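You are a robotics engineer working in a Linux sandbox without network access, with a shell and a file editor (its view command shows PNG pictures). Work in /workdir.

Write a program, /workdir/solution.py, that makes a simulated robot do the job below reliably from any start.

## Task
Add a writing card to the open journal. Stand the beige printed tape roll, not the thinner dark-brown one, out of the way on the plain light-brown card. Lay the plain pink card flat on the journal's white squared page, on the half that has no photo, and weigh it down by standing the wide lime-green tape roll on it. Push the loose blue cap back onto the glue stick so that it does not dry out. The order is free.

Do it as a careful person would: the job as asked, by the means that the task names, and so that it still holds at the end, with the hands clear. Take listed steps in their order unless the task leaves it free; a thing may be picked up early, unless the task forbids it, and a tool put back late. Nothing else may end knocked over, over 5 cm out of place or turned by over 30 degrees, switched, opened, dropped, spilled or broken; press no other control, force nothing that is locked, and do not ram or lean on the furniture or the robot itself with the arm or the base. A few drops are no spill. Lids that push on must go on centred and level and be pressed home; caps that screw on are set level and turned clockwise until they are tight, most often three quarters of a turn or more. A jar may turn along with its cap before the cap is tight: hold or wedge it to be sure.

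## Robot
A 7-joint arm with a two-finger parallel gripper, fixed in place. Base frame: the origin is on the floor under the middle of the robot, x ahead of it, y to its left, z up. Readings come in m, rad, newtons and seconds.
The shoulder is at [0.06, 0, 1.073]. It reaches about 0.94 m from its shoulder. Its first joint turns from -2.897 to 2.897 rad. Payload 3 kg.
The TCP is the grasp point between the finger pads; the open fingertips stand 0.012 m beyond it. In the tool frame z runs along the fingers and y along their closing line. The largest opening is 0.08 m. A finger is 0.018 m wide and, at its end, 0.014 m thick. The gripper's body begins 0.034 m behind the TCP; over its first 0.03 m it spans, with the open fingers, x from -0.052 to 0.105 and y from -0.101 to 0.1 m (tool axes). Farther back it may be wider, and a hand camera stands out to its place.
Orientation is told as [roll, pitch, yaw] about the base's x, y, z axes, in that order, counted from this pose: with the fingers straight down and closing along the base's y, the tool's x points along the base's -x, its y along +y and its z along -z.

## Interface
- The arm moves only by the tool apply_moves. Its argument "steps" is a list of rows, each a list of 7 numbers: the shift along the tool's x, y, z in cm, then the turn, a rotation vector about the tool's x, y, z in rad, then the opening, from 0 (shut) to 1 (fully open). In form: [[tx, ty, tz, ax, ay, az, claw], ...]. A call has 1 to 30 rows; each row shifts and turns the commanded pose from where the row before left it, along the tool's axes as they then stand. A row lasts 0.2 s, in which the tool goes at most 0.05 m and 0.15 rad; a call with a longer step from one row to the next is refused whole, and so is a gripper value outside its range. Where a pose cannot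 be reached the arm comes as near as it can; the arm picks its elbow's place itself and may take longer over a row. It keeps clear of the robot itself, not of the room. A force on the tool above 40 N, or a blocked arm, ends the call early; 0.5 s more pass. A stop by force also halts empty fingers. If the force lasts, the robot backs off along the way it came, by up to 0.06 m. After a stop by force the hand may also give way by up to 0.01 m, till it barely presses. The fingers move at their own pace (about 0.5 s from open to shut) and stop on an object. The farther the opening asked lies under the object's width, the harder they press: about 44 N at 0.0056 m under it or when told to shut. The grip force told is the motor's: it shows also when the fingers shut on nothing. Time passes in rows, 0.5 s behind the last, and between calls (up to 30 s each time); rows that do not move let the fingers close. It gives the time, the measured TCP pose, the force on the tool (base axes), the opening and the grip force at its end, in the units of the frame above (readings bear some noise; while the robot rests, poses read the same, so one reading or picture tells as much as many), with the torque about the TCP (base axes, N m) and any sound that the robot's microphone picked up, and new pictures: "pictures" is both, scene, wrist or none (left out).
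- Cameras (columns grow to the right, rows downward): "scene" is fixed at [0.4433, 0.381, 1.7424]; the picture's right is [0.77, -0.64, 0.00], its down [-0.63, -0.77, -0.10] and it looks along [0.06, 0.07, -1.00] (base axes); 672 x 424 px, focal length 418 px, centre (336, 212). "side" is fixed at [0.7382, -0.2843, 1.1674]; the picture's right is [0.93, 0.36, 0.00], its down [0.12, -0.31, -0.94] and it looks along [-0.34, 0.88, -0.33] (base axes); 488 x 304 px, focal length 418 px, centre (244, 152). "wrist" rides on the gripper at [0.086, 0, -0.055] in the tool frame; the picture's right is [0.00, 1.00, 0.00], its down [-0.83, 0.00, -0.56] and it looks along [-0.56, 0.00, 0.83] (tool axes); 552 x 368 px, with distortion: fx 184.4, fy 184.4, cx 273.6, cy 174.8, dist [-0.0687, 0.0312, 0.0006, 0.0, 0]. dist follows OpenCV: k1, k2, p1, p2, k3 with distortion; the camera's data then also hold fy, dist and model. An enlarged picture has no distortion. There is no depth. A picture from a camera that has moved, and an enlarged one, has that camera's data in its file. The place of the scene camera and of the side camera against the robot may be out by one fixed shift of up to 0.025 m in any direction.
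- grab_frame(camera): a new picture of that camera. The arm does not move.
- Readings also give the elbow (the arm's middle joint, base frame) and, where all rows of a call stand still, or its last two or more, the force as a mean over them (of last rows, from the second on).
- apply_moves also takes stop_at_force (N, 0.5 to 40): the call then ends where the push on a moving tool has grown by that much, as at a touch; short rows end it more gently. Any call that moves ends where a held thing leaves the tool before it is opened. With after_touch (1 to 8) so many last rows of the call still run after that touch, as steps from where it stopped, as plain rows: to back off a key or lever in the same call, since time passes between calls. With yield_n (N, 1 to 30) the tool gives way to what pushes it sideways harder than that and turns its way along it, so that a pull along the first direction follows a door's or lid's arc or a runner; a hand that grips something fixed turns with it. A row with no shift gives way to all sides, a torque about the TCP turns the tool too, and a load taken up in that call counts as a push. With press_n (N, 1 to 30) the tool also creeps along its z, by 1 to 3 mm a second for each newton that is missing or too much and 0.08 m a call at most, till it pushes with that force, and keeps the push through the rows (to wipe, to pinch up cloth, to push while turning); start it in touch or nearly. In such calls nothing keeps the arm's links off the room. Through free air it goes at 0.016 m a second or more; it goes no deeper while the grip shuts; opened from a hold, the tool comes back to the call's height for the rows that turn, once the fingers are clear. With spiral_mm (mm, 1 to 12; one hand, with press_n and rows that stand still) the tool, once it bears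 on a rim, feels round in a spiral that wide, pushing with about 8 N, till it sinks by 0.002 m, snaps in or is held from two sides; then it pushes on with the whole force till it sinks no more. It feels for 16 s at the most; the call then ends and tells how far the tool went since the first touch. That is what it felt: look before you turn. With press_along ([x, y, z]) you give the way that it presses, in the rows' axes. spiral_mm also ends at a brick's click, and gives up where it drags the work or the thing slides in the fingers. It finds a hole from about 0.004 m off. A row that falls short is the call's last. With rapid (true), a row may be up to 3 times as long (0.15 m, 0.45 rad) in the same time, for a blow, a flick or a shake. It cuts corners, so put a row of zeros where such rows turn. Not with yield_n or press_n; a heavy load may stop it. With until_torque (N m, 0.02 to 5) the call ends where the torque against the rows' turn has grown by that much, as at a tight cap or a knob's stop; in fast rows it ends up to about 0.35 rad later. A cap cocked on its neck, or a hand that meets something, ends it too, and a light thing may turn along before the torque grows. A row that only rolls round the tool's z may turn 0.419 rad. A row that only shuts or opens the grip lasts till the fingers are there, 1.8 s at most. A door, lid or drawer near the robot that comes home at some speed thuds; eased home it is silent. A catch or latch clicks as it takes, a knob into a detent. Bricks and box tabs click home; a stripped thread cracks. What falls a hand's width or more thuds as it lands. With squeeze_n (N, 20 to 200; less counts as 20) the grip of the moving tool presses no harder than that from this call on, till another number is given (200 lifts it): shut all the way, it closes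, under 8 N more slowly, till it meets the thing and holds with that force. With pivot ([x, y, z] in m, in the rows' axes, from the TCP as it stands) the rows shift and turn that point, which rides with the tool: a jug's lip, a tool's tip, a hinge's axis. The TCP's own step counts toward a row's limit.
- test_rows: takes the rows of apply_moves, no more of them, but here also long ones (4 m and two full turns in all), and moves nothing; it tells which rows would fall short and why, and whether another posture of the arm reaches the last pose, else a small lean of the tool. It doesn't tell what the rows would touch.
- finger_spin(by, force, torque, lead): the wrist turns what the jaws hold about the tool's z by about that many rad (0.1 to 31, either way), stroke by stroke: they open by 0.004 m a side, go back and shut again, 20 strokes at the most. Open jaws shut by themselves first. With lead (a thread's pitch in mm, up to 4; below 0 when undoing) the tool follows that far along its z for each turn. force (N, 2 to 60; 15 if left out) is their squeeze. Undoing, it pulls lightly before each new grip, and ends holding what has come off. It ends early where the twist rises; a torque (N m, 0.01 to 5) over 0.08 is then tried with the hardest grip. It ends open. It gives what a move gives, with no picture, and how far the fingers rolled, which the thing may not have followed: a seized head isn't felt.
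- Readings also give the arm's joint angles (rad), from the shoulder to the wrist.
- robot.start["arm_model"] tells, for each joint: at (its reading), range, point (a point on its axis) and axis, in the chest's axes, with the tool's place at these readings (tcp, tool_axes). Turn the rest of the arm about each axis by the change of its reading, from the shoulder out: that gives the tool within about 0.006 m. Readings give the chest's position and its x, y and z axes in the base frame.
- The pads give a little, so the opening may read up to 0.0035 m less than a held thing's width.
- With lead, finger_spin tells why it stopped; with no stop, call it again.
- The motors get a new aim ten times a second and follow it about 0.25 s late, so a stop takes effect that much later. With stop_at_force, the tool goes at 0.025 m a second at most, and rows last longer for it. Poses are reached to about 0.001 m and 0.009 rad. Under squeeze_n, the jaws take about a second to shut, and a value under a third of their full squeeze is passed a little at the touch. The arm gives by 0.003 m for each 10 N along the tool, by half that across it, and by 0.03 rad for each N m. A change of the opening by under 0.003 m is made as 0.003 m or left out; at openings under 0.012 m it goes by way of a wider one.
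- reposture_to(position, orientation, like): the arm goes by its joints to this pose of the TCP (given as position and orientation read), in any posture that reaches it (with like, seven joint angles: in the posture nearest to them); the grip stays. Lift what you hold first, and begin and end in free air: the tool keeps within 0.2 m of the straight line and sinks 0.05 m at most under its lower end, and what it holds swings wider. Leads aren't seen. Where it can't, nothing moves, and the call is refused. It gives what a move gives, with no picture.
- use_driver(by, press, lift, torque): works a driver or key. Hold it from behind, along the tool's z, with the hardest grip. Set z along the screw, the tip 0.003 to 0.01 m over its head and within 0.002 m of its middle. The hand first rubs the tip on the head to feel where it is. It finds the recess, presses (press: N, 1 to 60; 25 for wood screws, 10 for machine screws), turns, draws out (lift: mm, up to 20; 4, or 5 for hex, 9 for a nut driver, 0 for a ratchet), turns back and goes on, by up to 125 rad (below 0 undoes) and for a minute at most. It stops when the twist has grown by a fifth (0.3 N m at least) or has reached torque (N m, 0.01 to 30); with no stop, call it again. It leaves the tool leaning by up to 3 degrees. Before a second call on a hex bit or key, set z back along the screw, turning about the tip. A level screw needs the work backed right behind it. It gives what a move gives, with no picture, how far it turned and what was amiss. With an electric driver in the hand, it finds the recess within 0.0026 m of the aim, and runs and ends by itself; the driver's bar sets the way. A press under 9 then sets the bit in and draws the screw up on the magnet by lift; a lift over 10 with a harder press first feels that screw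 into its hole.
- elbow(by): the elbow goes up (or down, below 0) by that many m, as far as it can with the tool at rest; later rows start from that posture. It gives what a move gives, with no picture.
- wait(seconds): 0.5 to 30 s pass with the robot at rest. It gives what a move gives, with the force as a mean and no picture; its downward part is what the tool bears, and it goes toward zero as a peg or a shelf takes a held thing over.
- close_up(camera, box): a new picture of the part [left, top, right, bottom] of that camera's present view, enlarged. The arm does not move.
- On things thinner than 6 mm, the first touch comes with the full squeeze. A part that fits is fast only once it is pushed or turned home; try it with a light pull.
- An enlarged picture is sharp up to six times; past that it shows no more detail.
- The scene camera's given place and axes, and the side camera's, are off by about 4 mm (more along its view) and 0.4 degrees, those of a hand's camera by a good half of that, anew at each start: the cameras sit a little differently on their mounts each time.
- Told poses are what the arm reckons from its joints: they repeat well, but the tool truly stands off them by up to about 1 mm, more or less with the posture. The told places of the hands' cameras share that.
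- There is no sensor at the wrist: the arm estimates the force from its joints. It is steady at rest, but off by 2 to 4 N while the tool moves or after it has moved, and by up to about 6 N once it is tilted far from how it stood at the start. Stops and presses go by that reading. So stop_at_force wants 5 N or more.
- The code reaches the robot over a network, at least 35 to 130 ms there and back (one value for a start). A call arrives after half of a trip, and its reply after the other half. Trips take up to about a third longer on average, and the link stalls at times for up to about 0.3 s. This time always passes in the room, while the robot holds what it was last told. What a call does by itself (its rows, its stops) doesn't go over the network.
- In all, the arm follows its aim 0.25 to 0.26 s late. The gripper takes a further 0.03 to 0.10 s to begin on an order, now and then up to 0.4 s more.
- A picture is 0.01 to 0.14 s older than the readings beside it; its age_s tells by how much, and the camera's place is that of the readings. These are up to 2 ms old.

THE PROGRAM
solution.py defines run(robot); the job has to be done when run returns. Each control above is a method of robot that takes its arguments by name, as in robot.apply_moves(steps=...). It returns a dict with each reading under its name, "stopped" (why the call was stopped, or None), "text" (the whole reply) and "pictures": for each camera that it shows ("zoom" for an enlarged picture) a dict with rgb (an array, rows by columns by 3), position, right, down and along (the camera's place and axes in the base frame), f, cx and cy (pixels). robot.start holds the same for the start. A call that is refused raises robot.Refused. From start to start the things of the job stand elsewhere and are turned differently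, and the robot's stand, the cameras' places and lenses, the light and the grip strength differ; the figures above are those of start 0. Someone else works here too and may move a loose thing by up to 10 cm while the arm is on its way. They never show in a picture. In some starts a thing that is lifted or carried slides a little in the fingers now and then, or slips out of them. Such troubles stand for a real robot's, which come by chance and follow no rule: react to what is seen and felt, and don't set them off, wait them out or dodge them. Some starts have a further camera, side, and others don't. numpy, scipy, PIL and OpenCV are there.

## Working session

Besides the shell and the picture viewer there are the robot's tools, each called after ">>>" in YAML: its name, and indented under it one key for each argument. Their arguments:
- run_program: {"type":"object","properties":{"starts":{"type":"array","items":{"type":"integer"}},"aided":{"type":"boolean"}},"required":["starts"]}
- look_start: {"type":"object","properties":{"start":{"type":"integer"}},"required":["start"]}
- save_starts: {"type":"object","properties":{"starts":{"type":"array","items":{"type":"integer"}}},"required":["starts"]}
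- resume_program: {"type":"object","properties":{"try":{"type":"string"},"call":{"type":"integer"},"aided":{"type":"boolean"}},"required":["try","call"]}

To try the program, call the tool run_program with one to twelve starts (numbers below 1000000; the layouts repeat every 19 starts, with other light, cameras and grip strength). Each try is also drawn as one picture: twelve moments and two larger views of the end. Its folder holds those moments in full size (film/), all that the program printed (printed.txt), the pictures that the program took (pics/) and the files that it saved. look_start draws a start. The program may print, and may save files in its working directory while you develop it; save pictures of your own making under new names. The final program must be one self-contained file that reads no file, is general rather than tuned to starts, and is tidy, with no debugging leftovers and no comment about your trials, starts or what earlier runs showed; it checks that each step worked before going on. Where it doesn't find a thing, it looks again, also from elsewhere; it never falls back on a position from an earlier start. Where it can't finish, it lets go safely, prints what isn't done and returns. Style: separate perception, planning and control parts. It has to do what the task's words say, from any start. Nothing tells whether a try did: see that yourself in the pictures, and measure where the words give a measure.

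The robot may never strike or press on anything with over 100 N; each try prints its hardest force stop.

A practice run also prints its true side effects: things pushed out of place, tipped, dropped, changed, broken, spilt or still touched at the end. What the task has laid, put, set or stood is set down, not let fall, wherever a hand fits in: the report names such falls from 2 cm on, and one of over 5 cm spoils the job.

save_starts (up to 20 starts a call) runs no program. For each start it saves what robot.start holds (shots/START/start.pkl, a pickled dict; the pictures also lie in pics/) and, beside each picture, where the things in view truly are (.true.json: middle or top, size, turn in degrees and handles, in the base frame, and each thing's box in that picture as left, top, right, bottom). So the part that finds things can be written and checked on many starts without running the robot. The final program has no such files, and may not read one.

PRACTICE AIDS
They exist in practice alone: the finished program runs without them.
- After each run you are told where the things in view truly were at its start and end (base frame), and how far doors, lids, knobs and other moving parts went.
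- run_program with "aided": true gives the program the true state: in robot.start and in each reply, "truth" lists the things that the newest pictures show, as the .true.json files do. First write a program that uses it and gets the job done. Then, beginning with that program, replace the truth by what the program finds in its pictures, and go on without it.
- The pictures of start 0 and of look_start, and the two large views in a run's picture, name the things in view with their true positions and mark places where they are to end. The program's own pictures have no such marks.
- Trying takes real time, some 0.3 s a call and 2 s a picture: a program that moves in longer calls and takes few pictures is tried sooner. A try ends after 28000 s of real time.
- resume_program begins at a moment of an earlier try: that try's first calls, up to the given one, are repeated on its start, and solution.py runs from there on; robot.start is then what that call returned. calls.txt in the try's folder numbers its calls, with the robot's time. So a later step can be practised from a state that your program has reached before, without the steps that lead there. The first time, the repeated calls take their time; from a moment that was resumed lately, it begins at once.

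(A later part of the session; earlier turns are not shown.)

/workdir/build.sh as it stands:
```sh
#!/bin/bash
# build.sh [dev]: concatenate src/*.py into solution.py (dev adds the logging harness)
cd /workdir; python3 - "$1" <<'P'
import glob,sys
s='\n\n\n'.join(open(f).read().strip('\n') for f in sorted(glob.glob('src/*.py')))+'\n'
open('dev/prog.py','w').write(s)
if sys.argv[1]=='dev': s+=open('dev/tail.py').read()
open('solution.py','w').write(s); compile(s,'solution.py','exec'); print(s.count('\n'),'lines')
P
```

>>> run_program:
  starts: [1070,1071,1072,1073,1074,1075,1076,1077,1078,1079,1080,1081]

```text
start 1070: the program ran to its end; ended at 450 s after 302 calls; force stops 0; side effects: none; picture: runs/076_start1070/film.png
truly, at the start (base frame, m): vintage label tape roll middle [0.671, -0.399, 0.767], turned -7.0 degrees; kraft journalling card middle [0.431, -0.242, 0.75], turned 106.0 degrees; pink journalling card middle [0.32, -0.307, 0.75], turned 177.0 degrees; squared page lower half top [0.649, -0.421, 0.754], turned -88.0 degrees; wide lime tape roll middle [0.681, -0.159, 0.766], turned 67.0 degrees; glue stick middle [0.296, -0.636, 0.79], turned -10.0 degrees; pen cap middle [0.499, -0.11, 0.756], turned -88.0 degrees; bead page marker middle [0.592, -0.471, 0.755], turned to 0.4 degrees (shut -100.0, open 100.0); black journal pen middle [0.497, -0.056, 0.755], turned -88.0 degrees; bead page marker middle [0.593, -0.487, 0.755], turned to 0.4 degrees (shut -100.0, open 100.0); glue cap middle [0.44, -0.61, 0.764], turned -90.0 degrees
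truly, at the end (base frame, m): vintage label tape roll middle [0.431, -0.241, 0.763], turned -6.0 degrees; kraft journalling card middle [0.431, -0.242, 0.75], turned 106.0 degrees; pink journalling card middle [0.652, -0.419, 0.755], turned 90.0 degrees; squared page lower half top [0.651, -0.421, 0.754], turned -88.0 degrees; wide lime tape roll middle [0.652, -0.419, 0.771], turned 46.0 degrees; glue stick middle [0.297, -0.637, 0.79], turned -11.0 degrees; glue cap middle [0.297, -0.637, 0.829], turned 92.0 degrees; double-sided tape roll middle [0.538, -0.788, 0.754], turned 177.0 degrees; bead page marker middle [0.595, -0.487, 0.755], turned to 0.4 degrees (shut -100.0, open 100.0); bead page marker middle [0.593, -0.471, 0.755], turned to 0.4 degrees (shut -100.0, open 100.0); small kraft tape roll middle [0.61, -0.673, 0.756], turned -168.0 degrees; playground photo middle [0.611, -0.758, 0.751], its own corners [[0.549, -0.73, 0.751], [0.563, -0.806, 0.751], [0.673, -0.785, 0.751], [0.659, -0.71, 0.751]], 100% lying open; botanical book page middle [0.608, -0.778, 0.75], its own corners [[0.52, -0.74, 0.75], [0.555, -0.858, 0.75], [0.697, -0.816, 0.75], [0.662, -0.698, 0.75]], 100% lying open; black tape roll middle [0.669, -0.667, 0.756], turned 145.0 degrees; navy tape roll middle [0.665, -0.744, 0.757], turned -74.0 degrees
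truly, parts that move: bead page marker turns from -100 (shut) to 100 (open) degrees: 0.4 at the start, 0.4 to 0.4 on the way, 0.4 at the end; bead page marker turns from -100 (shut) to 100 (open) degrees: 0.4 at the start, 0.4 to 0.4 on the way, 0.4 at the end; squared page turns from 0 (shut) to 180 (open) degrees: 180 at the start, 180 to 180 on the way, 180 at the end; journal front cover turns from 0 (shut) to 180 (open) degrees: 180 at the start, 180 to 180 on the way, 180 at the end; bead page marker turns from -100 (shut) to 100 (open) degrees: 0.4 at the start, 0.4 to 0.4 on the way, 0.4 at the end; checked page turns from 0 (shut) to 180 (open) degrees: -0 at the start, -0 to -0 on the way, -0 at the end; tea-stained page turns from 0 (shut) to 180 (open) degrees: -0 at the start, -0 to -0 on the way, -0 at the end; blue page turns from 0 (shut) to 180 (open) degrees: -0 at the start, -0 to -0 on the way, -0 at the end
Setback: it slipped out of the fingers
All done.

start 1071: the program ran to its end; ended at 348 s after 231 calls; force stops 0; side effects: none; picture: runs/076_start1071/film.png
truly, at the start (base frame, m): vintage label tape roll middle [0.667, -0.455, 0.767], turned -166.0 degrees; kraft journalling card middle [0.362, -0.337, 0.75], turned -72.0 degrees; pink journalling card middle [0.342, -0.545, 0.75], turned -39.0 degrees; squared page lower half top [0.649, -0.471, 0.754], turned -88.0 degrees; wide lime tape roll middle [0.681, -0.209, 0.766], turned 67.0 degrees; glue stick middle [0.243, -0.613, 0.79], turned -158.0 degrees; pen cap middle [0.499, -0.16, 0.756], turned -88.0 degrees; black journal pen middle [0.497, -0.106, 0.755], turned -88.0 degrees; meadow sticker photo middle [0.566, -0.077, 0.751], turned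 -90.0 degrees; bead page marker middle [0.592, -0.521, 0.755], turned to 0.4 degrees (shut -100.0, open 100.0); bead page marker middle [0.593, -0.537, 0.755], turned to 0.4 degrees (shut -100.0, open 100.0); floral washi strip middle [0.642, -0.08, 0.751], turned -89.0 degrees; beach sticker photo middle [0.566, 0.007, 0.751], turned -90.0 degrees; sticker liner board middle [0.63, -0.035, 0.751], turned -90.0 degrees; star washi strip middle [0.678, -0.08, 0.751], turned -91.0 degrees
truly, at the end (base frame, m): vintage label tape roll middle [0.363, -0.337, 0.763], turned -178.0 degrees; kraft journalling card middle [0.362, -0.337, 0.75], turned -71.0 degrees; pink journalling card middle [0.65, -0.47, 0.755], turned -90.0 degrees; squared page lower half top [0.649, -0.471, 0.754], turned -88.0 degrees; wide lime tape roll middle [0.65, -0.469, 0.771], turned 33.0 degrees; glue stick middle [0.243, -0.613, 0.79], turned -157.0 degrees; glue cap middle [0.243, -0.613, 0.829], turned -103.0 degrees; bead page marker middle [0.593, -0.537, 0.755], turned to 0.4 degrees (shut -100.0, open 100.0); bead page marker middle [0.592, -0.521, 0.755], turned to 0.4 degrees (shut -100.0, open 100.0); small kraft tape roll middle [0.61, -0.723, 0.756], turned -168.0 degrees
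truly, parts that move: bead page marker turns from -100 (shut) to 100 (open) degrees: 0.4 at the start, 0.4 to 0.4 on the way, 0.4 at the end; bead page marker turns from -100 (shut) to 100 (open) degrees: 0.4 at the start, 0.4 to 0.4 on the way, 0.4 at the end; checked page turns from 0 (shut) to 180 (open) degrees: -0 at the start, -0 to -0 on the way, -0 at the end; tea-stained page turns from 0 (shut) to 180 (open) degrees: -0 at the start, -0 to -0 on the way, -0 at the end; blue page turns from 0 (shut) to 180 (open) degrees: -0 at the start, -0 to -0 on the way, -0 at the end; squared page turns from 0 (shut) to 180 (open) degrees: 180 at the start, 180 to 180 on the way, 180 at the end; journal front cover turns from 0 (shut) to 180 (open) degrees: 180 at the start, 180 to 180 on the way, 180 at the end; wallet flap turns from 179 (shut) to 0 (open) degrees: -0 at the start, -0 to -0 on the way, -0 at the end
All done.

start 1072: the program ran to its end; ended at 306 s after 215 calls; force stops 0; side effects: none; picture: runs/076_start1072/film.png
truly, at the start (base frame, m): vintage label tape roll middle [0.645, -0.479, 0.767], turned -175.0 degrees; kraft journalling card middle [0.431, -0.295, 0.75], turned -37.0 degrees; pink journalling card middle [0.348, -0.492, 0.75], turned 73.0 degrees; squared page lower half top [0.649, -0.471, 0.754], turned -88.0 degrees; wide lime tape roll middle [0.681, -0.209, 0.766], turned 67.0 degrees; glue stick middle [0.253, -0.621, 0.79], turned -94.0 degrees
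truly, at the end (base frame, m): vintage label tape roll middle [0.43, -0.295, 0.763], turned -174.0 degrees; kraft journalling card middle [0.431, -0.295, 0.75], turned -37.0 degrees; pink journalling card middle [0.65, -0.471, 0.755], turned 90.0 degrees; squared page lower half top [0.649, -0.471, 0.754], turned -88.0 degrees; wide lime tape roll middle [0.65, -0.471, 0.771], turned 33.0 degrees; glue stick middle [0.253, -0.62, 0.79], turned -93.0 degrees; glue cap middle [0.253, -0.62, 0.829], turned -103.0 degrees; bead page marker middle [0.593, -0.538, 0.755], turned to 0.4 degrees (shut -100.0, open 100.0); bead page marker middle [0.592, -0.521, 0.755], turned to 0.4 degrees (shut -100.0, open 100.0); double-sided tape roll middle [0.538, -0.838, 0.754], turned 177.0 degrees; small kraft tape roll middle [0.61, -0.723, 0.756], turned -168.0 degrees
truly, parts that move: bead page marker turns from -100 (shut) to 100 (open) degrees: 0.4 at the start, 0.4 to 0.4 on the way, 0.4 at the end; bead page marker turns from -100 (shut) to 100 (open) degrees: 0.4 at the start, 0.4 to 0.4 on the way, 0.4 at the end; squared page turns from 0 (shut) to 180 (open) degrees: 180 at the start, 180 to 180 on the way, 180 at the end; journal front cover turns from 0 (shut) to 180 (open) degrees: 180 at the start, 180 to 180 on the way, 180 at the end; checked page turns from 0 (shut) to 180 (open) degrees: -0 at the start, -0 to -0 on the way, -0 at the end; tea-stained page turns from 0 (shut) to 180 (open) degrees: -0 at the start, -0 to -0 on the way, -0 at the end; blue page turns from 0 (shut) to 180 (open) degrees: -0 at the start, -0 to -0 on the way, -0 at the end; bead page marker turns from -100 (shut) to 100 (open) degrees: 0.4 at the start, 0.4 to 0.4 on the way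, 0.4 at the end
All done.

start 1073: the program ran to its end; ended at 427 s after 272 calls; force stops 0; side effects: none; picture: runs/076_start1073/film.png
truly, at the start (base frame, m): vintage label tape roll middle [0.597, 0.552, 0.767], turned 152.0 degrees; kraft journalling card middle [0.228, 0.458, 0.75], turned -107.0 degrees; pink journalling card middle [0.327, 0.315, 0.75], turned 86.0 degrees; squared page lower half top [0.58, 0.551, 0.754], turned -43.0 degrees; wide lime tape roll middle [0.417, 0.758, 0.766], turned 112.0 degrees; glue stick middle [0.637, -0.063, 0.79], turned -111.0 degrees; pen cap middle [0.254, 0.664, 0.756], turned -43.0 degrees; black journal pen middle [0.214, 0.701, 0.755], turned -43.0 degrees; meadow sticker photo middle [0.242, 0.77, 0.751], turned -45.0 degrees; beach sticker photo middle [0.183, 0.83, 0.751], turned -45.0 degrees
truly, at the end (base frame, m): vintage label tape roll middle [0.227, 0.457, 0.763], turned 176.0 degrees; kraft journalling card middle [0.228, 0.458, 0.75], turned -107.0 degrees; pink journalling card middle [0.578, 0.553, 0.755], turned 135.0 degrees; squared page lower half top [0.58, 0.551, 0.754], turned -43.0 degrees; wide lime tape roll middle [0.578, 0.554, 0.771], turned 93.0 degrees; glue stick middle [0.637, -0.063, 0.79], turned -111.0 degrees; glue cap middle [0.637, -0.063, 0.829], turned -79.0 degrees; double-sided tape roll middle [0.761, 0.212, 0.754], turned -138.0 degrees; botanical book page middle [0.803, 0.269, 0.75], its own corners [[0.714, 0.233, 0.75], [0.822, 0.175, 0.75], [0.893, 0.305, 0.75], [0.785, 0.364, 0.75]], 100% lying open; playground photo middle [0.791, 0.286, 0.751], its own corners [[0.728, 0.261, 0.751], [0.791, 0.218, 0.751], [0.854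, 0.31, 0.751], [0.791, 0.353, 0.751]], 100% lying open; poem page middle [0.878, 0.233, 0.751], its own corners [[0.762, 0.275, 0.751], [0.814, 0.128, 0.75], [0.991, 0.192, 0.763], [0.942, 0.338, 0.75]], 100% lying open
truly, parts that move: bead page marker turns from -100 (shut) to 100 (open) degrees: 0.4 at the start, 0.4 to 0.4 on the way, 0.4 at the end; bead page marker turns from -100 (shut) to 100 (open) degrees: 0.4 at the start, 0.4 to 0.4 on the way, 0.4 at the end; squared page turns from 0 (shut) to 180 (open) degrees: 180 at the start, 180 to 180 on the way, 180 at the end; journal front cover turns from 0 (shut) to 180 (open) degrees: 180 at the start, 180 to 180 on the way, 180 at the end; checked page turns from 0 (shut) to 180 (open) degrees: -0 at the start, -0 to -0 on the way, -0 at the end; tea-stained page turns from 0 (shut) to 180 (open) degrees: -0 at the start, -0 to -0 on the way, -0 at the end; blue page turns from 0 (shut) to 180 (open) degrees: -0 at the start, -0 to -0 on the way, -0 at the end; wallet flap turns from 179 (shut) to 0 (open) degrees: -0 at the start, -0 to -0 on the way, -0 at the end
Setback: it slipped out of the fingers
All done.

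start 1074: the program ran to its end; ended at 280 s after 214 calls; force stops 0; side effects: none; picture: runs/076_start1074/film.png
truly, at the start (base frame, m): vintage label tape roll middle [0.48, 0.678, 0.767], turned -7.0 degrees; kraft journalling card middle [0.286, 0.458, 0.75], turned 129.0 degrees; pink journalling card middle [0.415, 0.345, 0.75], turned -33.0 degrees; squared page lower half top [0.471, 0.699, 0.754], turned 2.0 degrees; wide lime tape roll middle [0.209, 0.731, 0.766], turned 157.0 degrees; glue stick middle [0.579, 0.323, 0.79], turned -175.0 degrees
truly, at the end (base frame, m): vintage label tape roll middle [0.287, 0.458, 0.763], turned -1.0 degrees; kraft journalling card middle [0.286, 0.458, 0.75], turned 129.0 degrees; pink journalling card middle [0.47, 0.7, 0.755], turned 1.0 degrees; squared page lower half top [0.471, 0.699, 0.754], turned 2.0 degrees; wide lime tape roll middle [0.471, 0.698, 0.771], turned 138.0 degrees; glue stick middle [0.579, 0.324, 0.79], turned -175.0 degrees; glue cap middle [0.579, 0.324, 0.829], turned -14.0 degrees; bead page marker middle [0.521, 0.642, 0.755], turned to 0.4 degrees (shut -100.0, open 100.0); bead page marker middle [0.537, 0.643, 0.755], turned to 0.4 degrees (shut -100.0, open 100.0); small kraft tape roll middle [0.723, 0.66, 0.756], turned -78.0 degrees; double-sided tape roll middle [0.838, 0.588, 0.754], turned -93.0 degrees
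truly, parts that move: bead page marker turns from -100 (shut) to 100 (open) degrees: 0.4 at the start, 0.4 to 0.4 on the way, 0.4 at the end; bead page marker turns from -100 (shut) to 100 (open) degrees: 0.4 at the start, 0.4 to 0.4 on the way, 0.4 at the end; squared page turns from 0 (shut) to 180 (open) degrees: 180 at the start, 180 to 180 on the way, 180 at the end; journal front cover turns from 0 (shut) to 180 (open) degrees: 180 at the start, 180 to 180 on the way, 180 at the end; bead page marker turns from -100 (shut) to 100 (open) degrees: 0.4 at the start, 0.4 to 0.4 on the way, 0.4 at the end; checked page turns from 0 (shut) to 180 (open) degrees: -0 at the start, -0 to -0 on the way, -0 at the end; tea-stained page turns from 0 (shut) to 180 (open) degrees: -0 at the start, -0 to -0 on the way, -0 at the end; blue page turns from 0 (shut) to 180 (open) degrees: -0 at the start, -0 to -0 on the way, -0 at the end
All done.

start 1075: the program ran to its end; ended at 316 s after 237 calls; force stops 0; side effects: none; picture: runs/076_start1075/film.png
truly, at the start (base frame, m): vintage label tape roll middle [0.44, 0.679, 0.767], turned 4.0 degrees; kraft journalling card middle [0.243, 0.448, 0.75], turned -141.0 degrees; pink journalling card middle [0.354, 0.379, 0.75], turned -8.0 degrees; squared page lower half top [0.421, 0.699, 0.754], turned 2.0 degrees; wide lime tape roll middle [0.159, 0.731, 0.766], turned 157.0 degrees; glue stick middle [0.725, 0.286, 0.79], turned -111.0 degrees
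truly, at the end (base frame, m): vintage label tape roll middle [0.243, 0.449, 0.763], turned 12.0 degrees; kraft journalling card middle [0.243, 0.448, 0.75], turned -141.0 degrees; pink journalling card middle [0.421, 0.7, 0.755], turned 0.0 degrees; squared page lower half top [0.421, 0.699, 0.754], turned 2.0 degrees; wide lime tape roll middle [0.42, 0.697, 0.771], turned 133.0 degrees; glue stick middle [0.725, 0.286, 0.79], turned -112.0 degrees; glue cap middle [0.725, 0.286, 0.829], turned -19.0 degrees; double-sided tape roll middle [0.788, 0.588, 0.754], turned -93.0 degrees; small kraft tape roll middle [0.673, 0.66, 0.756], turned -78.0 degrees; playground photo middle [0.758, 0.661, 0.751], its own corners [[0.73, 0.599, 0.751], [0.806, 0.613, 0.751], [0.785, 0.723, 0.751], [0.71, 0.709, 0.751]], 100% lying open; botanical book page middle [0.778, 0.658, 0.75], its own corners [[0.74, 0.57, 0.75], [0.858, 0.605, 0.75], [0.816, 0.747, 0.75], [0.698, 0.712, 0.75]], 100% lying open; bead page marker middle [0.487, 0.643, 0.755], turned to 0.4 degrees (shut -100.0, open 100.0)
truly, parts that move: bead page marker turns from -100 (shut) to 100 (open) degrees: 0.4 at the start, 0.4 to 0.4 on the way, 0.4 at the end; bead page marker turns from -100 (shut) to 100 (open) degrees: 0.4 at the start, 0.4 to 0.4 on the way, 0.4 at the end; squared page turns from 0 (shut) to 180 (open) degrees: 180 at the start, 180 to 180 on the way, 180 at the end; journal front cover turns from 0 (shut) to 180 (open) degrees: 180 at the start, 180 to 180 on the way, 180 at the end; checked page turns from 0 (shut) to 180 (open) degrees: -0 at the start, -0 to -0 on the way, -0 at the end; tea-stained page turns from 0 (shut) to 180 (open) degrees: -0 at the start, -0 to -0 on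 the way, -0 at the end; blue page turns from 0 (shut) to 180 (open) degrees: -0 at the start, -0 to -0 on the way, -0 at the end; wallet flap turns from 179 (shut) to 0 (open) degrees: -0 at the start, -0 to 0.3 on the way, 0.3 at the end
Setback: it slipped out of the fingers
All done.

start 1076: the program ran to its end; ended at 339 s after 241 calls; force stops 0; side effects: none; picture: runs/076_start1076/film.png
truly, at the start (base frame, m): vintage label tape roll middle [0.4, 0.698, 0.767], turned -172.0 degrees; kraft journalling card middle [0.258, 0.447, 0.75], turned -95.0 degrees; pink journalling card middle [0.352, 0.417, 0.75], turned 179.0 degrees; squared page lower half top [0.421, 0.699, 0.754], turned 2.0 degrees; wide lime tape roll middle [0.159, 0.731, 0.766], turned 157.0 degrees; glue stick middle [0.53, 0.357, 0.79], turned 154.0 degrees; pen cap middle [0.11, 0.549, 0.756], turned 2.0 degrees; black journal pen middle [0.056, 0.547, 0.755], turned 2.0 degrees
truly, at the end (base frame, m): vintage label tape roll middle [0.257, 0.447, 0.763], turned -170.0 degrees; kraft journalling card middle [0.258, 0.447, 0.75], turned -95.0 degrees; pink journalling card middle [0.419, 0.7, 0.755], turned -180.0 degrees; squared page lower half top [0.421, 0.699, 0.754], turned 2.0 degrees; wide lime tape roll middle [0.418, 0.699, 0.771], turned 137.0 degrees; glue stick middle [0.53, 0.358, 0.79], turned 154.0 degrees; glue cap middle [0.53, 0.358, 0.829], turned -5.0 degrees; bead page marker middle [0.471, 0.642, 0.755], turned to 0.4 degrees (shut -100.0, open 100.0); bead page marker middle [0.487, 0.643, 0.755], turned to 0.4 degrees (shut -100.0, open 100.0); small kraft tape roll middle [0.673, 0.66, 0.756], turned -78.0 degrees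; double-sided tape roll middle [0.788, 0.588, 0.754], turned -93.0 degrees; playground photo middle [0.758, 0.661, 0.751], its own corners [[0.73, 0.599, 0.751], [0.806, 0.613, 0.751], [0.785, 0.723, 0.751], [0.71, 0.709, 0.751]], 100% lying open; black tape roll middle [0.667, 0.719, 0.756], turned -125.0 degrees
truly, parts that move: bead page marker turns from -100 (shut) to 100 (open) degrees: 0.4 at the start, 0.4 to 0.4 on the way, 0.4 at the end; bead page marker turns from -100 (shut) to 100 (open) degrees: 0.4 at the start, 0.4 to 0.4 on the way, 0.4 at the end; squared page turns from 0 (shut) to 180 (open) degrees: 180 at the start, 180 to 180 on the way, 180 at the end; journal front cover turns from 0 (shut) to 180 (open) degrees: 180 at the start, 180 to 180 on the way, 180 at the end; checked page turns from 0 (shut) to 180 (open) degrees: -0 at the start, -0 to -0 on the way, -0 at the end; tea-stained page turns from 0 (shut) to 180 (open) degrees: -0 at the start, -0 to -0 on the way, -0 at the end; blue page turns from 0 (shut) to 180 (open) degrees: -0 at the start, -0 to -0 on the way, -0 at the end; wallet flap turns from 179 (shut) to 0 (open) degrees: -0 at the start, -0 to -0 on the way, -0 at the end
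Setback: the lime roll has moved
All done.

start 1077: the program ran to its end; ended at 332 s after 235 calls; force stops 0; side effects: none; picture: runs/076_start1077/film.png
truly, at the start (base frame, m): vintage label tape roll middle [0.689, -0.349, 0.767], turned 79.0 degrees; kraft journalling card middle [0.44, -0.197, 0.75], turned 116.0 degrees; pink journalling card middle [0.314, -0.337, 0.75], turned 58.0 degrees; squared page lower half top [0.699, -0.371, 0.754], turned -88.0 degrees; wide lime tape roll middle [0.731, -0.109, 0.766], turned 67.0 degrees; glue stick middle [0.404, -0.423, 0.79], turned 107.0 degrees; glue cap middle [0.49, -0.56, 0.764], turned -90.0 degrees
truly, at the end (base frame, m): vintage label tape roll middle [0.439, -0.198, 0.763], turned 80.0 degrees; kraft journalling card middle [0.44, -0.197, 0.75], turned 116.0 degrees; pink journalling card middle [0.7, -0.37, 0.755], turned 90.0 degrees; squared page lower half top [0.699, -0.371, 0.754], turned -88.0 degrees; wide lime tape roll middle [0.698, -0.371, 0.771], turned 46.0 degrees; glue stick middle [0.404, -0.423, 0.79], turned 108.0 degrees; glue cap middle [0.404, -0.423, 0.829], turned -116.0 degrees; bead page marker middle [0.642, -0.421, 0.755], turned to 0.4 degrees (shut -100.0, open 100.0); bead page marker middle [0.643, -0.438, 0.755], turned to 0.4 degrees (shut -100.0, open 100.0); small kraft tape roll middle [0.66, -0.623, 0.756], turned -168.0 degrees; pen cap middle [0.549, -0.06, 0.756], turned -88.0 degrees; squared page middle [0.755, -0.371, 0.754], turned to 180.0 degrees (shut 0.0, open 180.0); journal front cover middle [0.755, -0.37, 0.752], turned to 180.0 degrees (shut 0.0, open 180.0); checked page middle [0.758, -0.468, 0.757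], turned to -0.0 degrees (shut 0.0, open 180.0); tea-stained page middle [0.758, -0.47, 0.756], turned to -0.0 degrees (shut 0.0, open 180.0); blue page middle [0.758, -0.472, 0.755], turned to -0.0 degrees (shut 0.0, open 180.0)
truly, parts that move: bead page marker turns from -100 (shut) to 100 (open) degrees: 0.4 at the start, 0.4 to 0.4 on the way, 0.4 at the end; bead page marker turns from -100 (shut) to 100 (open) degrees: 0.4 at the start, 0.4 to 0.4 on the way, 0.4 at the end; squared page turns from 0 (shut) to 180 (open) degrees: 180 at the start, 180 to 180 on the way, 180 at the end; journal front cover turns from 0 (shut) to 180 (open) degrees: 180 at the start, 180 to 180 on the way, 180 at the end; checked page turns from 0 (shut) to 180 (open) degrees: -0 at the start, -0 to -0 on the way, -0 at the end; tea-stained page turns from 0 (shut) to 180 (open) degrees: -0 at the start, -0 to -0 on the way, -0 at the end; blue page turns from 0 (shut) to 180 (open) degrees: -0 at the start, -0 to -0 on the way, -0 at the end; wallet flap turns from 179 (shut) to 0 (open) degrees: -0 at the start, -0 to -0 on the way, -0 at the end
Setback: it slipped out of the fingers
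All done.

start 1078: the program ran to its end; ended at 360 s after 270 calls; force stops 1, the hardest at 50 N; side effects: none; picture: runs/076_start1078/film.png
truly, at the start (base frame, m): vintage label tape roll middle [0.65, -0.347, 0.767], turned 35.0 degrees; kraft journalling card middle [0.45, -0.229, 0.75], turned -52.0 degrees; pink journalling card middle [0.307, -0.284, 0.75], turned 82.0 degrees; squared page lower half top [0.649, -0.371, 0.754], turned -88.0 degrees; wide lime tape roll middle [0.681, -0.109, 0.766], turned 67.0 degrees; glue stick middle [0.244, -0.561, 0.79], turned 52.0 degrees; black journal pen middle [0.497, -0.006, 0.755], turned -88.0 degrees; pen cap middle [0.499, -0.06, 0.756], turned -88.0 degrees; meadow sticker photo middle [0.566, 0.023, 0.751], turned -90.0 degrees; beach sticker photo middle [0.566, 0.107, 0.751], turned -90.0 degrees; floral washi strip middle [0.642, 0.02, 0.751], turned -89.0 degrees; sticker liner board middle [0.63, 0.065, 0.751], turned -90.0 degrees; star washi strip middle [0.678, 0.02, 0.751], turned -91.0 degrees; vintage washi strip middle [0.642, 0.11, 0.751], turned -88.0 degrees; navy washi strip middle [0.678, 0.11, 0.751], turned -90.0 degrees; word sticker middle [0.724, 0.01, 0.751], turned -90.0 degrees
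truly, at the end (base frame, m): vintage label tape roll middle [0.454, -0.23, 0.763], turned 120.0 degrees; kraft journalling card middle [0.449, -0.228, 0.75], turned -52.0 degrees; pink journalling card middle [0.65, -0.371, 0.755], turned 90.0 degrees; squared page lower half top [0.649, -0.371, 0.754], turned -88.0 degrees; wide lime tape roll middle [0.648, -0.369, 0.771], turned 44.0 degrees; glue stick middle [0.244, -0.561, 0.79], turned 52.0 degrees; glue cap middle [0.244, -0.561, 0.829], turned -106.0 degrees; bead page marker middle [0.593, -0.438, 0.755], turned to 0.4 degrees (shut -100.0, open 100.0); bead page marker middle [0.592, -0.421, 0.755], turned to 0.4 degrees (shut -100.0, open 100.0); double-sided tape roll middle [0.538, -0.738, 0.754], turned 177.0 degrees; small kraft tape roll middle [0.61, -0.623, 0.756], turned -168.0 degrees
truly, parts that move: bead page marker turns from -100 (shut) to 100 (open) degrees: 0.4 at the start, 0.4 to 0.4 on the way, 0.4 at the end; bead page marker turns from -100 (shut) to 100 (open) degrees: 0.4 at the start, 0.4 to 0.4 on the way, 0.4 at the end; squared page turns from 0 (shut) to 180 (open) degrees: 180 at the start, 180 to 180.1 on the way, 180 at the end; journal front cover turns from 0 (shut) to 180 (open) degrees: 180 at the start, 180 to 180 on the way, 180 at the end; checked page turns from 0 (shut) to 180 (open) degrees: -0 at the start, -0 to -0 on the way, -0 at the end; tea-stained page turns from 0 (shut) to 180 (open) degrees: -0 at the start, -0 to -0 on the way, -0 at the end; blue page turns from 0 (shut) to 180 (open) degrees: -0 at the start, -0 to -0 on the way, -0 at the end; wallet flap turns from 179 (shut) to 0 (open) degrees: -0 at the start, -0 to -0 on the way, -0 at the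 end
Setback: it slipped out of the fingers
Setback: the beige roll has moved
Setback: it slipped out of the fingers
All done.

start 1079: the program ran to its end; ended at 298 s after 212 calls; force stops 0; side effects: none; picture: runs/076_start1079/film.png
truly, at the start (base frame, m): vintage label tape roll middle [0.347, 0.706, 0.767], turned 72.0 degrees; kraft journalling card middle [0.216, 0.392, 0.75], turned 165.0 degrees; pink journalling card middle [0.338, 0.32, 0.75], turned 124.0 degrees; squared page lower half top [0.371, 0.699, 0.754], turned 2.0 degrees; wide lime tape roll middle [0.109, 0.731, 0.766], turned 157.0 degrees; glue stick middle [0.508, 0.406, 0.79], turned -173.0 degrees; glue cap middle [0.56, 0.49, 0.764], turned 0.0 degrees; bead page marker middle [0.421, 0.642, 0.755], turned to 0.4 degrees (shut -100.0, open 100.0); bead page marker middle [0.437, 0.643, 0.755], turned to 0.4 degrees (shut -100.0, open 100.0); pen cap middle [0.06, 0.549, 0.756], turned 2.0 degrees
truly, at the end (base frame, m): vintage label tape roll middle [0.216, 0.392, 0.763], turned 72.0 degrees; kraft journalling card middle [0.216, 0.392, 0.75], turned 165.0 degrees; pink journalling card middle [0.369, 0.7, 0.755], turned -180.0 degrees; squared page lower half top [0.371, 0.699, 0.754], turned 2.0 degrees; wide lime tape roll middle [0.37, 0.7, 0.771], turned 136.0 degrees; glue stick middle [0.509, 0.406, 0.79], turned -173.0 degrees; glue cap middle [0.509, 0.406, 0.829], turned -174.0 degrees; bead page marker middle [0.437, 0.643, 0.755], turned to 0.4 degrees (shut -100.0, open 100.0); bead page marker middle [0.421, 0.642, 0.755], turned to 0.4 degrees (shut -100.0, open 100.0); small kraft tape roll middle [0.623, 0.66, 0.756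], turned -78.0 degrees; double-sided tape roll middle [0.738, 0.588, 0.754], turned -93.0 degrees; playground photo middle [0.708, 0.661, 0.751], its own corners [[0.68, 0.599, 0.751], [0.756, 0.613, 0.751], [0.735, 0.723, 0.751], [0.66, 0.709, 0.751]], 100% lying open; black tape roll middle [0.617, 0.719, 0.756], turned -125.0 degrees; botanical book page middle [0.728, 0.658, 0.75], its own corners [[0.69, 0.57, 0.75], [0.808, 0.605, 0.75], [0.766, 0.747, 0.75], [0.648, 0.712, 0.75]], 100% lying open; checked page middle [0.468, 0.758, 0.757], turned to -0.0 degrees (shut 0.0, open 180.0); tea-stained page middle [0.47, 0.758, 0.756], turned to -0.0 degrees (shut 0.0, open 180.0)
truly, parts that move: bead page marker turns from -100 (shut) to 100 (open) degrees: 0.4 at the start, 0.4 to 0.4 on the way, 0.4 at the end; bead page marker turns from -100 (shut) to 100 (open) degrees: 0.4 at the start, 0.4 to 0.4 on the way, 0.4 at the end; squared page turns from 0 (shut) to 180 (open) degrees: 180 at the start, 180 to 180 on the way, 180 at the end; journal front cover turns from 0 (shut) to 180 (open) degrees: 180 at the start, 180 to 180 on the way, 180 at the end; checked page turns from 0 (shut) to 180 (open) degrees: -0 at the start, -0 to -0 on the way, -0 at the end; tea-stained page turns from 0 (shut) to 180 (open) degrees: -0 at the start, -0 to -0 on the way, -0 at the end; blue page turns from 0 (shut) to 180 (open) degrees: -0 at the start, -0 to -0 on the way, -0 at the end; wallet flap turns from 179 (shut) to 0 (open) degrees: -0 at the start, -0 to -0 on the way, -0 at the end
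All done.

start 1080: the program ran to its end; ended at 306 s after 229 calls; force stops 0; side effects: none; picture: runs/076_start1080/film.png
truly, at the start (base frame, m): vintage label tape roll middle [0.427, 0.702, 0.767], turned -28.0 degrees; kraft journalling card middle [0.247, 0.372, 0.75], turned 46.0 degrees; pink journalling card middle [0.36, 0.333, 0.75], turned -172.0 degrees; squared page lower half top [0.421, 0.699, 0.754], turned 2.0 degrees; wide lime tape roll middle [0.159, 0.731, 0.766], turned 157.0 degrees; glue stick middle [0.708, 0.338, 0.79], turned -61.0 degrees; glue cap middle [0.61, 0.49, 0.764], turned 0.0 degrees; bead page marker middle [0.471, 0.642, 0.755], turned to 0.4 degrees (shut -100.0, open 100.0)
truly, at the end (base frame, m): vintage label tape roll middle [0.247, 0.373, 0.763], turned -27.0 degrees; kraft journalling card middle [0.247, 0.373, 0.75], turned 46.0 degrees; pink journalling card middle [0.418, 0.7, 0.755], turned -180.0 degrees; squared page lower half top [0.421, 0.699, 0.754], turned 2.0 degrees; wide lime tape roll middle [0.419, 0.699, 0.771], turned 66.0 degrees; glue stick middle [0.708, 0.338, 0.79], turned -61.0 degrees; glue cap middle [0.708, 0.338, 0.829], turned -15.0 degrees; double-sided tape roll middle [0.788, 0.588, 0.754], turned -93.0 degrees; small kraft tape roll middle [0.673, 0.66, 0.756], turned -78.0 degrees; playground photo middle [0.758, 0.661, 0.751], its own corners [[0.73, 0.599, 0.751], [0.806, 0.613, 0.751], [0.785, 0.723, 0.751], [0.71, 0.709, 0.751]], 100% lying open; botanical book page middle [0.778, 0.658, 0.75], its own corners [[0.74, 0.57, 0.75], [0.858, 0.605, 0.75], [0.816, 0.747, 0.75], [0.698, 0.712, 0.75]], 100% lying open; bead page marker middle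 [0.487, 0.643, 0.755], turned to 0.4 degrees (shut -100.0, open 100.0); bead page marker middle [0.471, 0.642, 0.755], turned to 0.4 degrees (shut -100.0, open 100.0); black tape roll middle [0.667, 0.719, 0.756], turned -125.0 degrees; navy tape roll middle [0.744, 0.715, 0.757], turned 16.0 degrees; poem page middle [0.856, 0.685, 0.751], its own corners [[0.745, 0.633, 0.751], [0.885, 0.566, 0.75], [0.965, 0.737, 0.763], [0.828, 0.805, 0.75]], 100% lying open
truly, parts that move: bead page marker turns from -100 (shut) to 100 (open) degrees: 0.4 at the start, 0.4 to 0.4 on the way, 0.4 at the end; bead page marker turns from -100 (shut) to 100 (open) degrees: 0.4 at the start, 0.4 to 0.4 on the way, 0.4 at the end; bead page marker turns from -100 (shut) to 100 (open) degrees: 0.4 at the start, 0.4 to 0.4 on the way, 0.4 at the end; squared page turns from 0 (shut) to 180 (open) degrees: 180 at the start, 180 to 180 on the way, 180 at the end; journal front cover turns from 0 (shut) to 180 (open) degrees: 180 at the start, 180 to 180 on the way, 180 at the end; checked page turns from 0 (shut) to 180 (open) degrees: -0 at the start, -0 to -0 on the way, -0 at the end; tea-stained page turns from 0 (shut) to 180 (open) degrees: -0 at the start, -0 to -0 on the way, -0 at the end; blue page turns from 0 (shut) to 180 (open) degrees: -0 at the start, -0 to -0 on the way, -0 at the end
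Setback: the lime roll has moved
All done.

start 1081: the program ran to its end; ended at 356 s after 257 calls; force stops 0; side effects: none; picture: runs/076_start1081/film.png
truly, at the start (base frame, m): vintage label tape roll middle [0.64, -0.478, 0.767], turned -143.0 degrees; kraft journalling card middle [0.35, -0.303, 0.75], turned 45.0 degrees; pink journalling card middle [0.262, -0.461, 0.75], turned -179.0 degrees; squared page lower half top [0.649, -0.471, 0.754], turned -88.0 degrees; wide lime tape roll middle [0.681, -0.209, 0.766], turned 67.0 degrees; glue stick middle [0.254, -0.764, 0.79], turned -97.0 degrees; pen cap middle [0.499, -0.16, 0.756], turned -88.0 degrees; black journal pen middle [0.497, -0.106, 0.755], turned -88.0 degrees; meadow sticker photo middle [0.566, -0.077, 0.751], turned -90.0 degrees; floral washi strip middle [0.642, -0.08, 0.751], turned -89.0 degrees; beach sticker photo middle [0.566, 0.007, 0.751], turned -90.0 degrees; sticker liner board middle [0.63, -0.035, 0.751], turned -90.0 degrees; star washi strip middle [0.678, -0.08, 0.751], turned -91.0 degrees; vintage washi strip middle [0.642, 0.01, 0.751], turned -88.0 degrees; word sticker middle [0.724, -0.09, 0.751], turned -90.0 degrees; navy washi strip middle [0.678, 0.01, 0.751], turned -90.0 degrees
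truly, at the end (base frame, m): vintage label tape roll middle [0.35, -0.304, 0.763], turned -151.0 degrees; kraft journalling card middle [0.35, -0.303, 0.75], turned 45.0 degrees; pink journalling card middle [0.649, -0.47, 0.755], turned -89.0 degrees; squared page lower half top [0.649, -0.471, 0.754], turned -88.0 degrees; wide lime tape roll middle [0.649, -0.472, 0.771], turned 47.0 degrees; glue stick middle [0.253, -0.764, 0.79], turned -97.0 degrees; glue cap middle [0.253, -0.764, 0.829], turned -92.0 degrees; double-sided tape roll middle [0.538, -0.838, 0.754], turned 177.0 degrees; small kraft tape roll middle [0.61, -0.723, 0.756], turned -168.0 degrees; playground photo middle [0.611, -0.808, 0.751], its own corners [[0.549, -0.781, 0.751], [0.563, -0.856, 0.751], [0.673, -0.835, 0.751], [0.659, -0.76, 0.751]], 100% lying open; botanical book page middle [0.608, -0.828, 0.75], its own corners [[0.52, -0.79, 0.75], [0.555, -0.908, 0.75], [0.697, -0.866, 0.75], [0.662, -0.748, 0.75]], 100% lying open
truly, parts that move: squared page turns from 0 (shut) to 180 (open) degrees: 180 at the start, 180 to 180 on the way, 180 at the end; journal front cover turns from 0 (shut) to 180 (open) degrees: 180 at the start, 180 to 180 on the way, 180 at the end; checked page turns from 0 (shut) to 180 (open) degrees: -0 at the start, -0 to -0 on the way, -0 at the end; tea-stained page turns from 0 (shut) to 180 (open) degrees: -0 at the start, -0 to -0 on the way, -0 at the end; blue page turns from 0 (shut) to 180 (open) degrees: -0 at the start, -0 to -0 on the way, -0 at the end; bead page marker turns from -100 (shut) to 100 (open) degrees: 0.4 at the start, 0.4 to 0.4 on the way, 0.4 at the end; bead page marker turns from -100 (shut) to 100 (open) degrees: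 0.4 at the start, 0.4 to 0.4 on the way, 0.4 at the end; wallet flap turns from 179 (shut) to 0 (open) degrees: -0 at the start, -0 to -0 on the way, -0 at the end
Setback: it slipped out of the fingers
Setback: it slipped out of the fingers
All done.
```

View /workdir/runs/076_start1078/film.png

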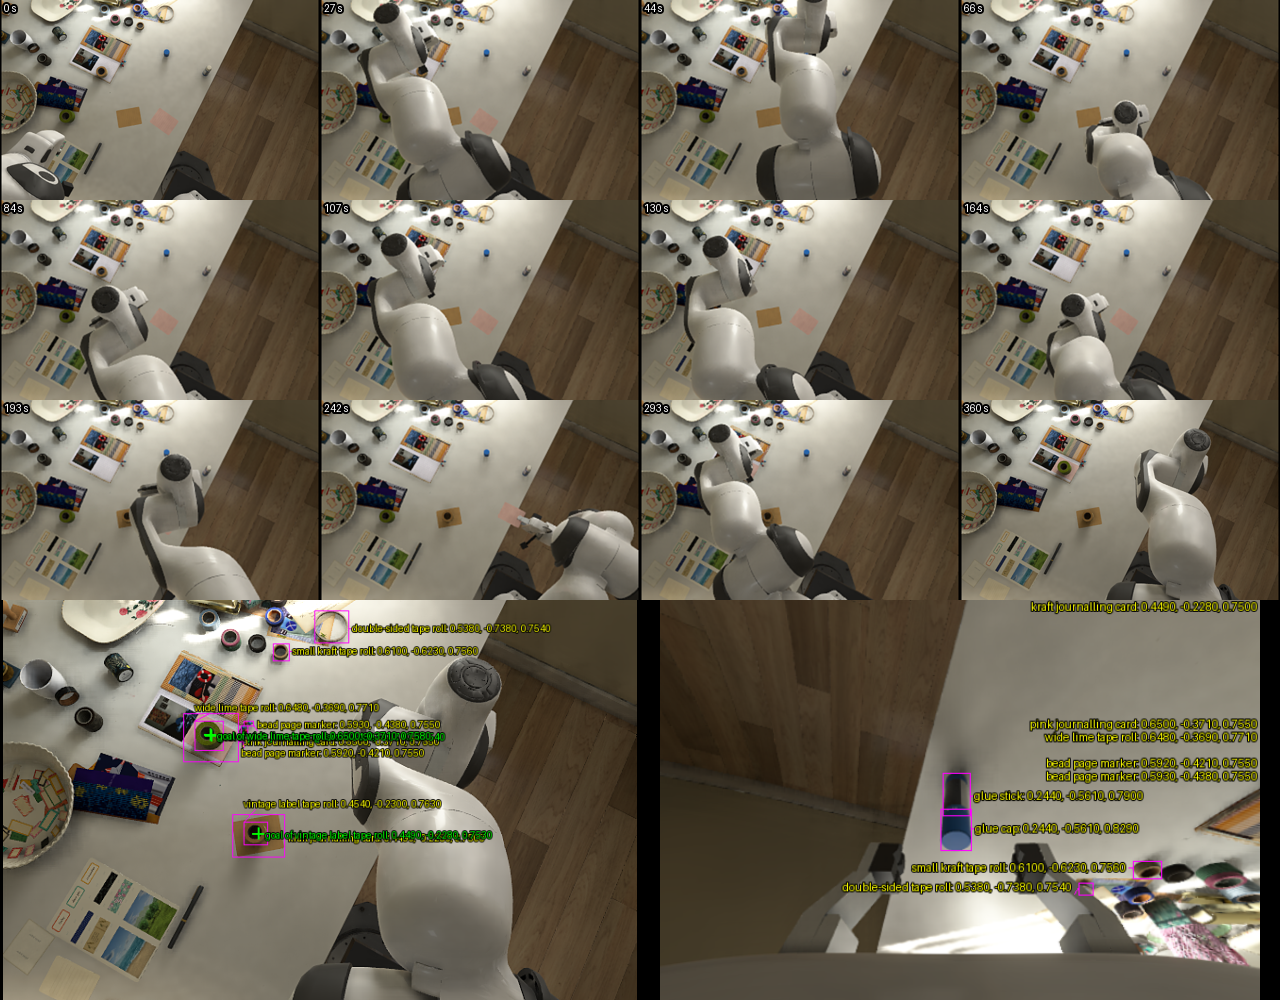

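```bash
cd /workdir; head -5 runs/076_start1078/calls.txt | cut -c1-250; grep -n -i "stop\|force" runs/076_start1078/calls.txt | cut -c1-220 | head -40; cat src/30_control.py
```

```text
1 3.5 s apply_moves
2 3.5 s close_up
3 6.8 s apply_moves
4 6.9 s close_up
5 10.2 s apply_moves
# ---------------------------------------------------------------- control

class Arm:
    """Turns poses into robot calls, and notices when one goes wrong."""

    def __init__(self, robot):
        self.robot, self.reading = robot, robot.start
        self.model = ArmModel(robot.start)
        self.opening = MAX_OPENING      # as asked
        self.holding = False
        self.snaps = 0                  # how many the microphone has picked up

    @property
    def pose(self):
        return Pose(np.array(self.reading["position"], float),
                    Rotation.from_euler("xyz", self.reading["orientation"]).as_matrix() @ FINGERS_DOWN)

    @property
    def width(self):
        return self.reading["grip_width"]

    def call(self, control, **arguments):
        try:
            reply = getattr(self.robot, control)(**arguments)
        except self.robot.Refused as refusal:
            raise Setback(f"the robot refused {control}: {refusal}") from None
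        if "position" in reply:
            self.reading = reply
        self.snaps += "snap" in str(reply.get("heard"))
        return reply

    def rows(self, poses, step, turn_step):
        rows, last = [], self.pose
        for pose in poses:
            shift, spin = pose.position - last.position, turn_between(last.axes, pose.axes)
            count = math.ceil(max(np.linalg.norm(shift) / step, np.linalg.norm(spin) / turn_step, 1))
            for i in range(count):
                axes = last.axes @ turn(spin * i / count)
                rows.append([*map(float, 100 * shift @ axes / count), *map(float, spin / count),
                             self.opening / MAX_OPENING])
            last = pose
        return rows

    def send(self, rows, **options):
        """Run rows; returns why they were stopped, if they were."""
        for first in range(0, len(rows), 30):
            stopped = self.call("apply_moves", steps=rows[first:first + 30], **options)["stopped"]
            if stopped and "left the tool" in stopped:
                self.holding = False
                raise Setback("it slipped out of the fingers")
            if stopped:
                return stopped
        return None

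    def go(self, *poses, step=0.04, turn_step=0.13):
        """Move through free air along these poses; what the first go leaves of the way, a second makes up."""
        for route, slack in ((poses, 0.003), (poses[-1:], 0.008)):
            stopped = self.send(self.rows(route, step, turn_step))
            if stopped:
                raise Setback(f"the arm was stopped: {stopped}")
            if np.linalg.norm(self.pose.position - poses[-1].position) < slack:
                return
        raise Setback("the arm fell short of its aim")

    def shift(self, vector, step=0.04):
        self.go(Pose(self.pose.position + vector, self.pose.axes), step=step)

    def travel(self, goal, floor):
        """Go to a pose: up, over at a height that keeps the whole hand above the floor, and down."""
        start, boxes = self.pose, hand_boxes(MAX_OPENING)
        if gap(start.position, goal.position) > 0.012 or np.linalg.norm(turn_between(start.axes, goal.axes)) > 0.12:
            height = floor + max(depth_below(pose.axes, boxes) for pose in (start, *self.model.arc(start, goal)))
        else:
            height = max(start.position[2], goal.position[2])
        first, last = (raised(pose, max(0, height - pose.position[2])) for pose in (start, goal))
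        if first.position[2] > start.position[2] + 0.005:
            self.go(first)
        self.go(*self.model.arc(first, last))
        if last.position[2] > goal.position[2]:
            self.go(goal, step=0.02)

    def feel(self, goal, step=0.004):
        """Move gently to a pose; tells whether a touch ended the move. A stop counts once it recurs."""
        before = None
        for _ in range(5):
            if not self.send(self.rows([goal], step, 0.05), stop_at_force=6 if step > 0.001 else 5):
                return False
            if before is not None and np.linalg.norm(self.pose.position - before) < 0.0015:
                break
            before, step = self.pose.position, min(step, 0.001)
        return True

    def ease(self, goal):
        """Creep to a pose, so slowly that a touch on the way stays light enough for paper."""
        return self.feel(goal, step=0.0004)

    def approach(self, goal):
        """Move gently to a pose that should be free."""
        if self.feel(goal) and np.linalg.norm(self.pose.position - goal.position) > 0.003:
            raise Setback("something is in the hand's way")

    def rest(self, rows=1, **options):
        return self.send([[0, 0, 0, 0, 0, 0, self.opening / MAX_OPENING]] * rows, **options)

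    def open(self, opening, rows=2):
        shares = np.linspace(min(self.width, opening), opening, rows + 1)[1:] / MAX_OPENING
        self.opening, self.holding = opening, False
        self.send([[0, 0, 0, 0, 0, 0, float(share)] for share in shares])

    def shut(self, squeeze):
        self.opening = 0.0
        self.rest(3, squeeze_n=squeeze)
        self.holding = True

    def press_home(self, snaps):
        """Press what the hand holds straight down, ever harder till one more snap is heard; then take the load off."""
        down = -self.pose.axes[2]
        for force in (12, 17, 22, 26, 30):
            self.rest(8, press_n=force, press_along=down.tolist())
            if self.snaps > snaps:
                break
        else:
            self.send([[*map(float, 0.04 * down), 0, 0, 0, 0]] * 3)     # a little harder than press_n goes
        self.rest(6, press_n=3, press_along=down.tolist())

    def jiggle(self):
        """Lift the hand a little, wag it along the closing line and about its axis, and bring it back."""
        start, lifted = self.pose, raised(self.pose, 0.005)
        wag = [Pose(lifted.position + 0.004 * side * start.axes[:, 1], start.axes @ turn([0, 0, 0.14 * side]))
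               for side in (1, -1)]
        self.go(lifted, *wag * 6, lifted, start, step=0.0042, turn_step=0.145)

    def rub(self, goal, depth):
        """From a light touch, bear down and move to a pose at the same height; then lift off.

        The load comes on only while the fingers move, since a start under load jolts them."""
        start = self.pose
        shift, spin = (goal.position - start.position) * [1, 1, 0], turn_between(start.axes, goal.axes)
        count = int(np.clip(max(np.linalg.norm(shift) / 0.003, 2 + np.linalg.norm(spin) / 0.045), 4, 28))
        poses = [Pose(start.position + shift * i / count - min(i / 3, 1) * depth * UP,
                      start.axes @ turn(spin * max(i - 2, 0) / (count - 2))) for i in range(1, count + 1)]
        self.send(self.rows([*poses, poses[-1], raised(poses[-1], 0.015)], 0.02, 0.1))

    def reposture(self, pose, joints):
        orientation = Rotation.from_matrix(pose.axes @ FINGERS_DOWN).as_euler("xyz")
        reply = self.call("reposture_to", position=pose.position.tolist(), orientation=orientation.tolist(),
                          like=joints.tolist())
        if reply["stopped"]:
            raise Setback(f"the arm was stopped: {reply['stopped']}")

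    def picture(self, camera, box=None):
        if box is None:
            return self.call("grab_frame", camera=camera)["pictures"][camera]
        return self.call("close_up", camera=camera, box=box)["pictures"]["zoom"]
```

```bash
cd /workdir; cat dev/tail.py; ./build.sh dev
```

```text
# ======== dev harness (not part of the final program)
import json, pickle, time, traceback, builtins
TN={'beige roll':'vintage label tape roll','brown card':'kraft journalling card','pink card':'pink journalling card','page':'squared page lower half','lime roll':'wide lime tape roll','glue stick':'glue stick','capped stick':'glue stick','cap':'glue cap'}
LOG=open('log.txt','w'); TRUTH={}; VIEWS=[]
def L(*a): LOG.write(' '.join(str(x) for x in a)+'\n'); LOG.flush()
np.set_printoptions(precision=4,suppress=True,linewidth=200)
SB=[]; JOB=[]
def print(*a):
    L('PRINT',*a)
    if not str(a[0]).startswith('Setback'): builtins.print(*a)
    elif len(SB)<6: SB.append('#%d %s;'%(NC[0],str(a[1])[:45]))
_ji=Job.__init__
NOSIDE=True
def ji(self,robot):
    JOB.append(self); _ji(self,robot)
    if NOSIDE: self.eye.pictures={k:v for k,v in self.eye.pictures.items() if k!='side'}
Job.__init__=ji
_call=Arm.call; NC=[0]
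def call(self,control,**kw):
    r=_call(self,control,**kw); NC[0]+=1
    for th in r.get('truth') or []:
        if th['name'] in TN.values():
            o=TRUTH.get(th['name']); c=th.get('centre',th.get('top'))
            if o and (np.linalg.norm(np.subtract(c,o.get('centre',o.get('top'))))>0.0025 or abs(th.get('tilt',0)-o.get('tilt',0))>1): L('   TRUE',th['name'][:9],c,th['yaw'],th.get('tilt'))
            TRUTH[th['name']]=th
    if 'position' in r: L('  #%d'%NC[0],control[:5],len(kw.get('steps',[])),{k:v for k,v in kw.items() if k in('press_n','stop_at_force','squeeze_n')} or '','t',r['clock'],r['position'],'F',r['contact_force'],'w',r['grip_width'],'q%.1f,%.1f'%(r['joint angles'][2],r['joint angles'][4]),(r['stopped'] or '')[:100],r.get('heard') or '')
    else: VIEWS.append(dict(call=NC[0],pic=list(r['pictures'].values())[0],pose=tuple(self.pose),width=self.width,truth=dict(TRUTH)))
    return r
Arm.call=call
_rec=Observer.recognise
def recognise(self,view,name,near,radius,expected=None):
    s=_rec(self,view,name,near,radius,expected); t=TRUTH.get(TN[name]); VIEWS[-1].update(name=name,near=near,radius=radius,error=self.camera_error.copy())
    if s is None:
        f=find_shape(view,SHAPES[name],self.ground(near),radius); L('  #%d'%NC[0],'SEE',name,'None r',radius,f and round(f[0].score,2))
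    else: L('  #%d'%NC[0],'SEE',name,s.position,round(math.degrees(s.yaw),1),'score %.2f'%s.score,'LYING' if s.lying else '','' if not t else 'err %s'%((s.position-t.get('centre',t.get('top')))[:2]*1000).round(1))
    return s
Observer.recognise=recognise
def traced(cls,n,show=None):
    f=getattr(cls,n)
    def g(self,*a,**k):
        L(n,*[x for x in a if isinstance(x,str)]); r=f(self,*a,**k)
        if show: L('  ->',show(self,r))
        return r
    setattr(cls,n,g)
for n in 'take carry set_down slide_card pinch_card put_card_down cap_stick recover'.split(): traced(Job,n)
traced(Job,'plan_move',lambda s,r:[s.model.to_polar(p).round(2) for p in r]); traced(Job,'centre_cap',lambda s,r:r.position)
traced(Observer,'locate'); traced(Observer,'calibrate_camera',lambda s,r:(s.camera_error,s.desk)); traced(Observer,'correct_height',lambda s,r:(s.camera_error,s.desk))
traced(Observer,'measure_edge',lambda s,r:(s.edge.point@s.edge.inward,math.degrees(bearing(s.edge.inward))))
_fc=fit_held_cap
def fit_held_cap(view,frame):
    p,sh=_fc(view,frame)
    t=TRUTH.get('glue cap'); L('  held cap',(p-frame.position)@frame.axes*1000,'share %.2f'%sh,t and ('err',(p+0.014*UP-t['centre'])*1000,t['tilt']))
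    return p,sh
_ps=plan_slide
def plan_slide(model,*a):
    t0=time.process_time(); s=_ps(model,*a); s and L('  slide',len(s),s[0].start,s[0].end,np.round(s[0].grip,2),round(time.process_time()-t0,1)); return s
_run=run
def run(robot):
    t0=time.time()
    try: _run(robot)
    except Exception: L(traceback.format_exc()); builtins.print(traceback.format_exc()[-600:])
    P=JOB[0].eye.places
    try:
        R=turn(P['page'].yaw*UP); f=lambda a,b:((P[a].position-P[b].position)@R*1000)[:2].round(1)
        builtins.print('card',f('pink card','page'),round(math.degrees(wrap(P['pink card'].yaw-P['page'].yaw,math.pi))),'lime',f('lime roll','pink card'),'beige',f('beige roll','brown card'),'|',*SB)
    except KeyError: builtins.print(*SB)
    L('real',time.time()-t0,'cpu',time.process_time()); pickle.dump(VIEWS,open('views.pkl','wb'))
2024 lines
```

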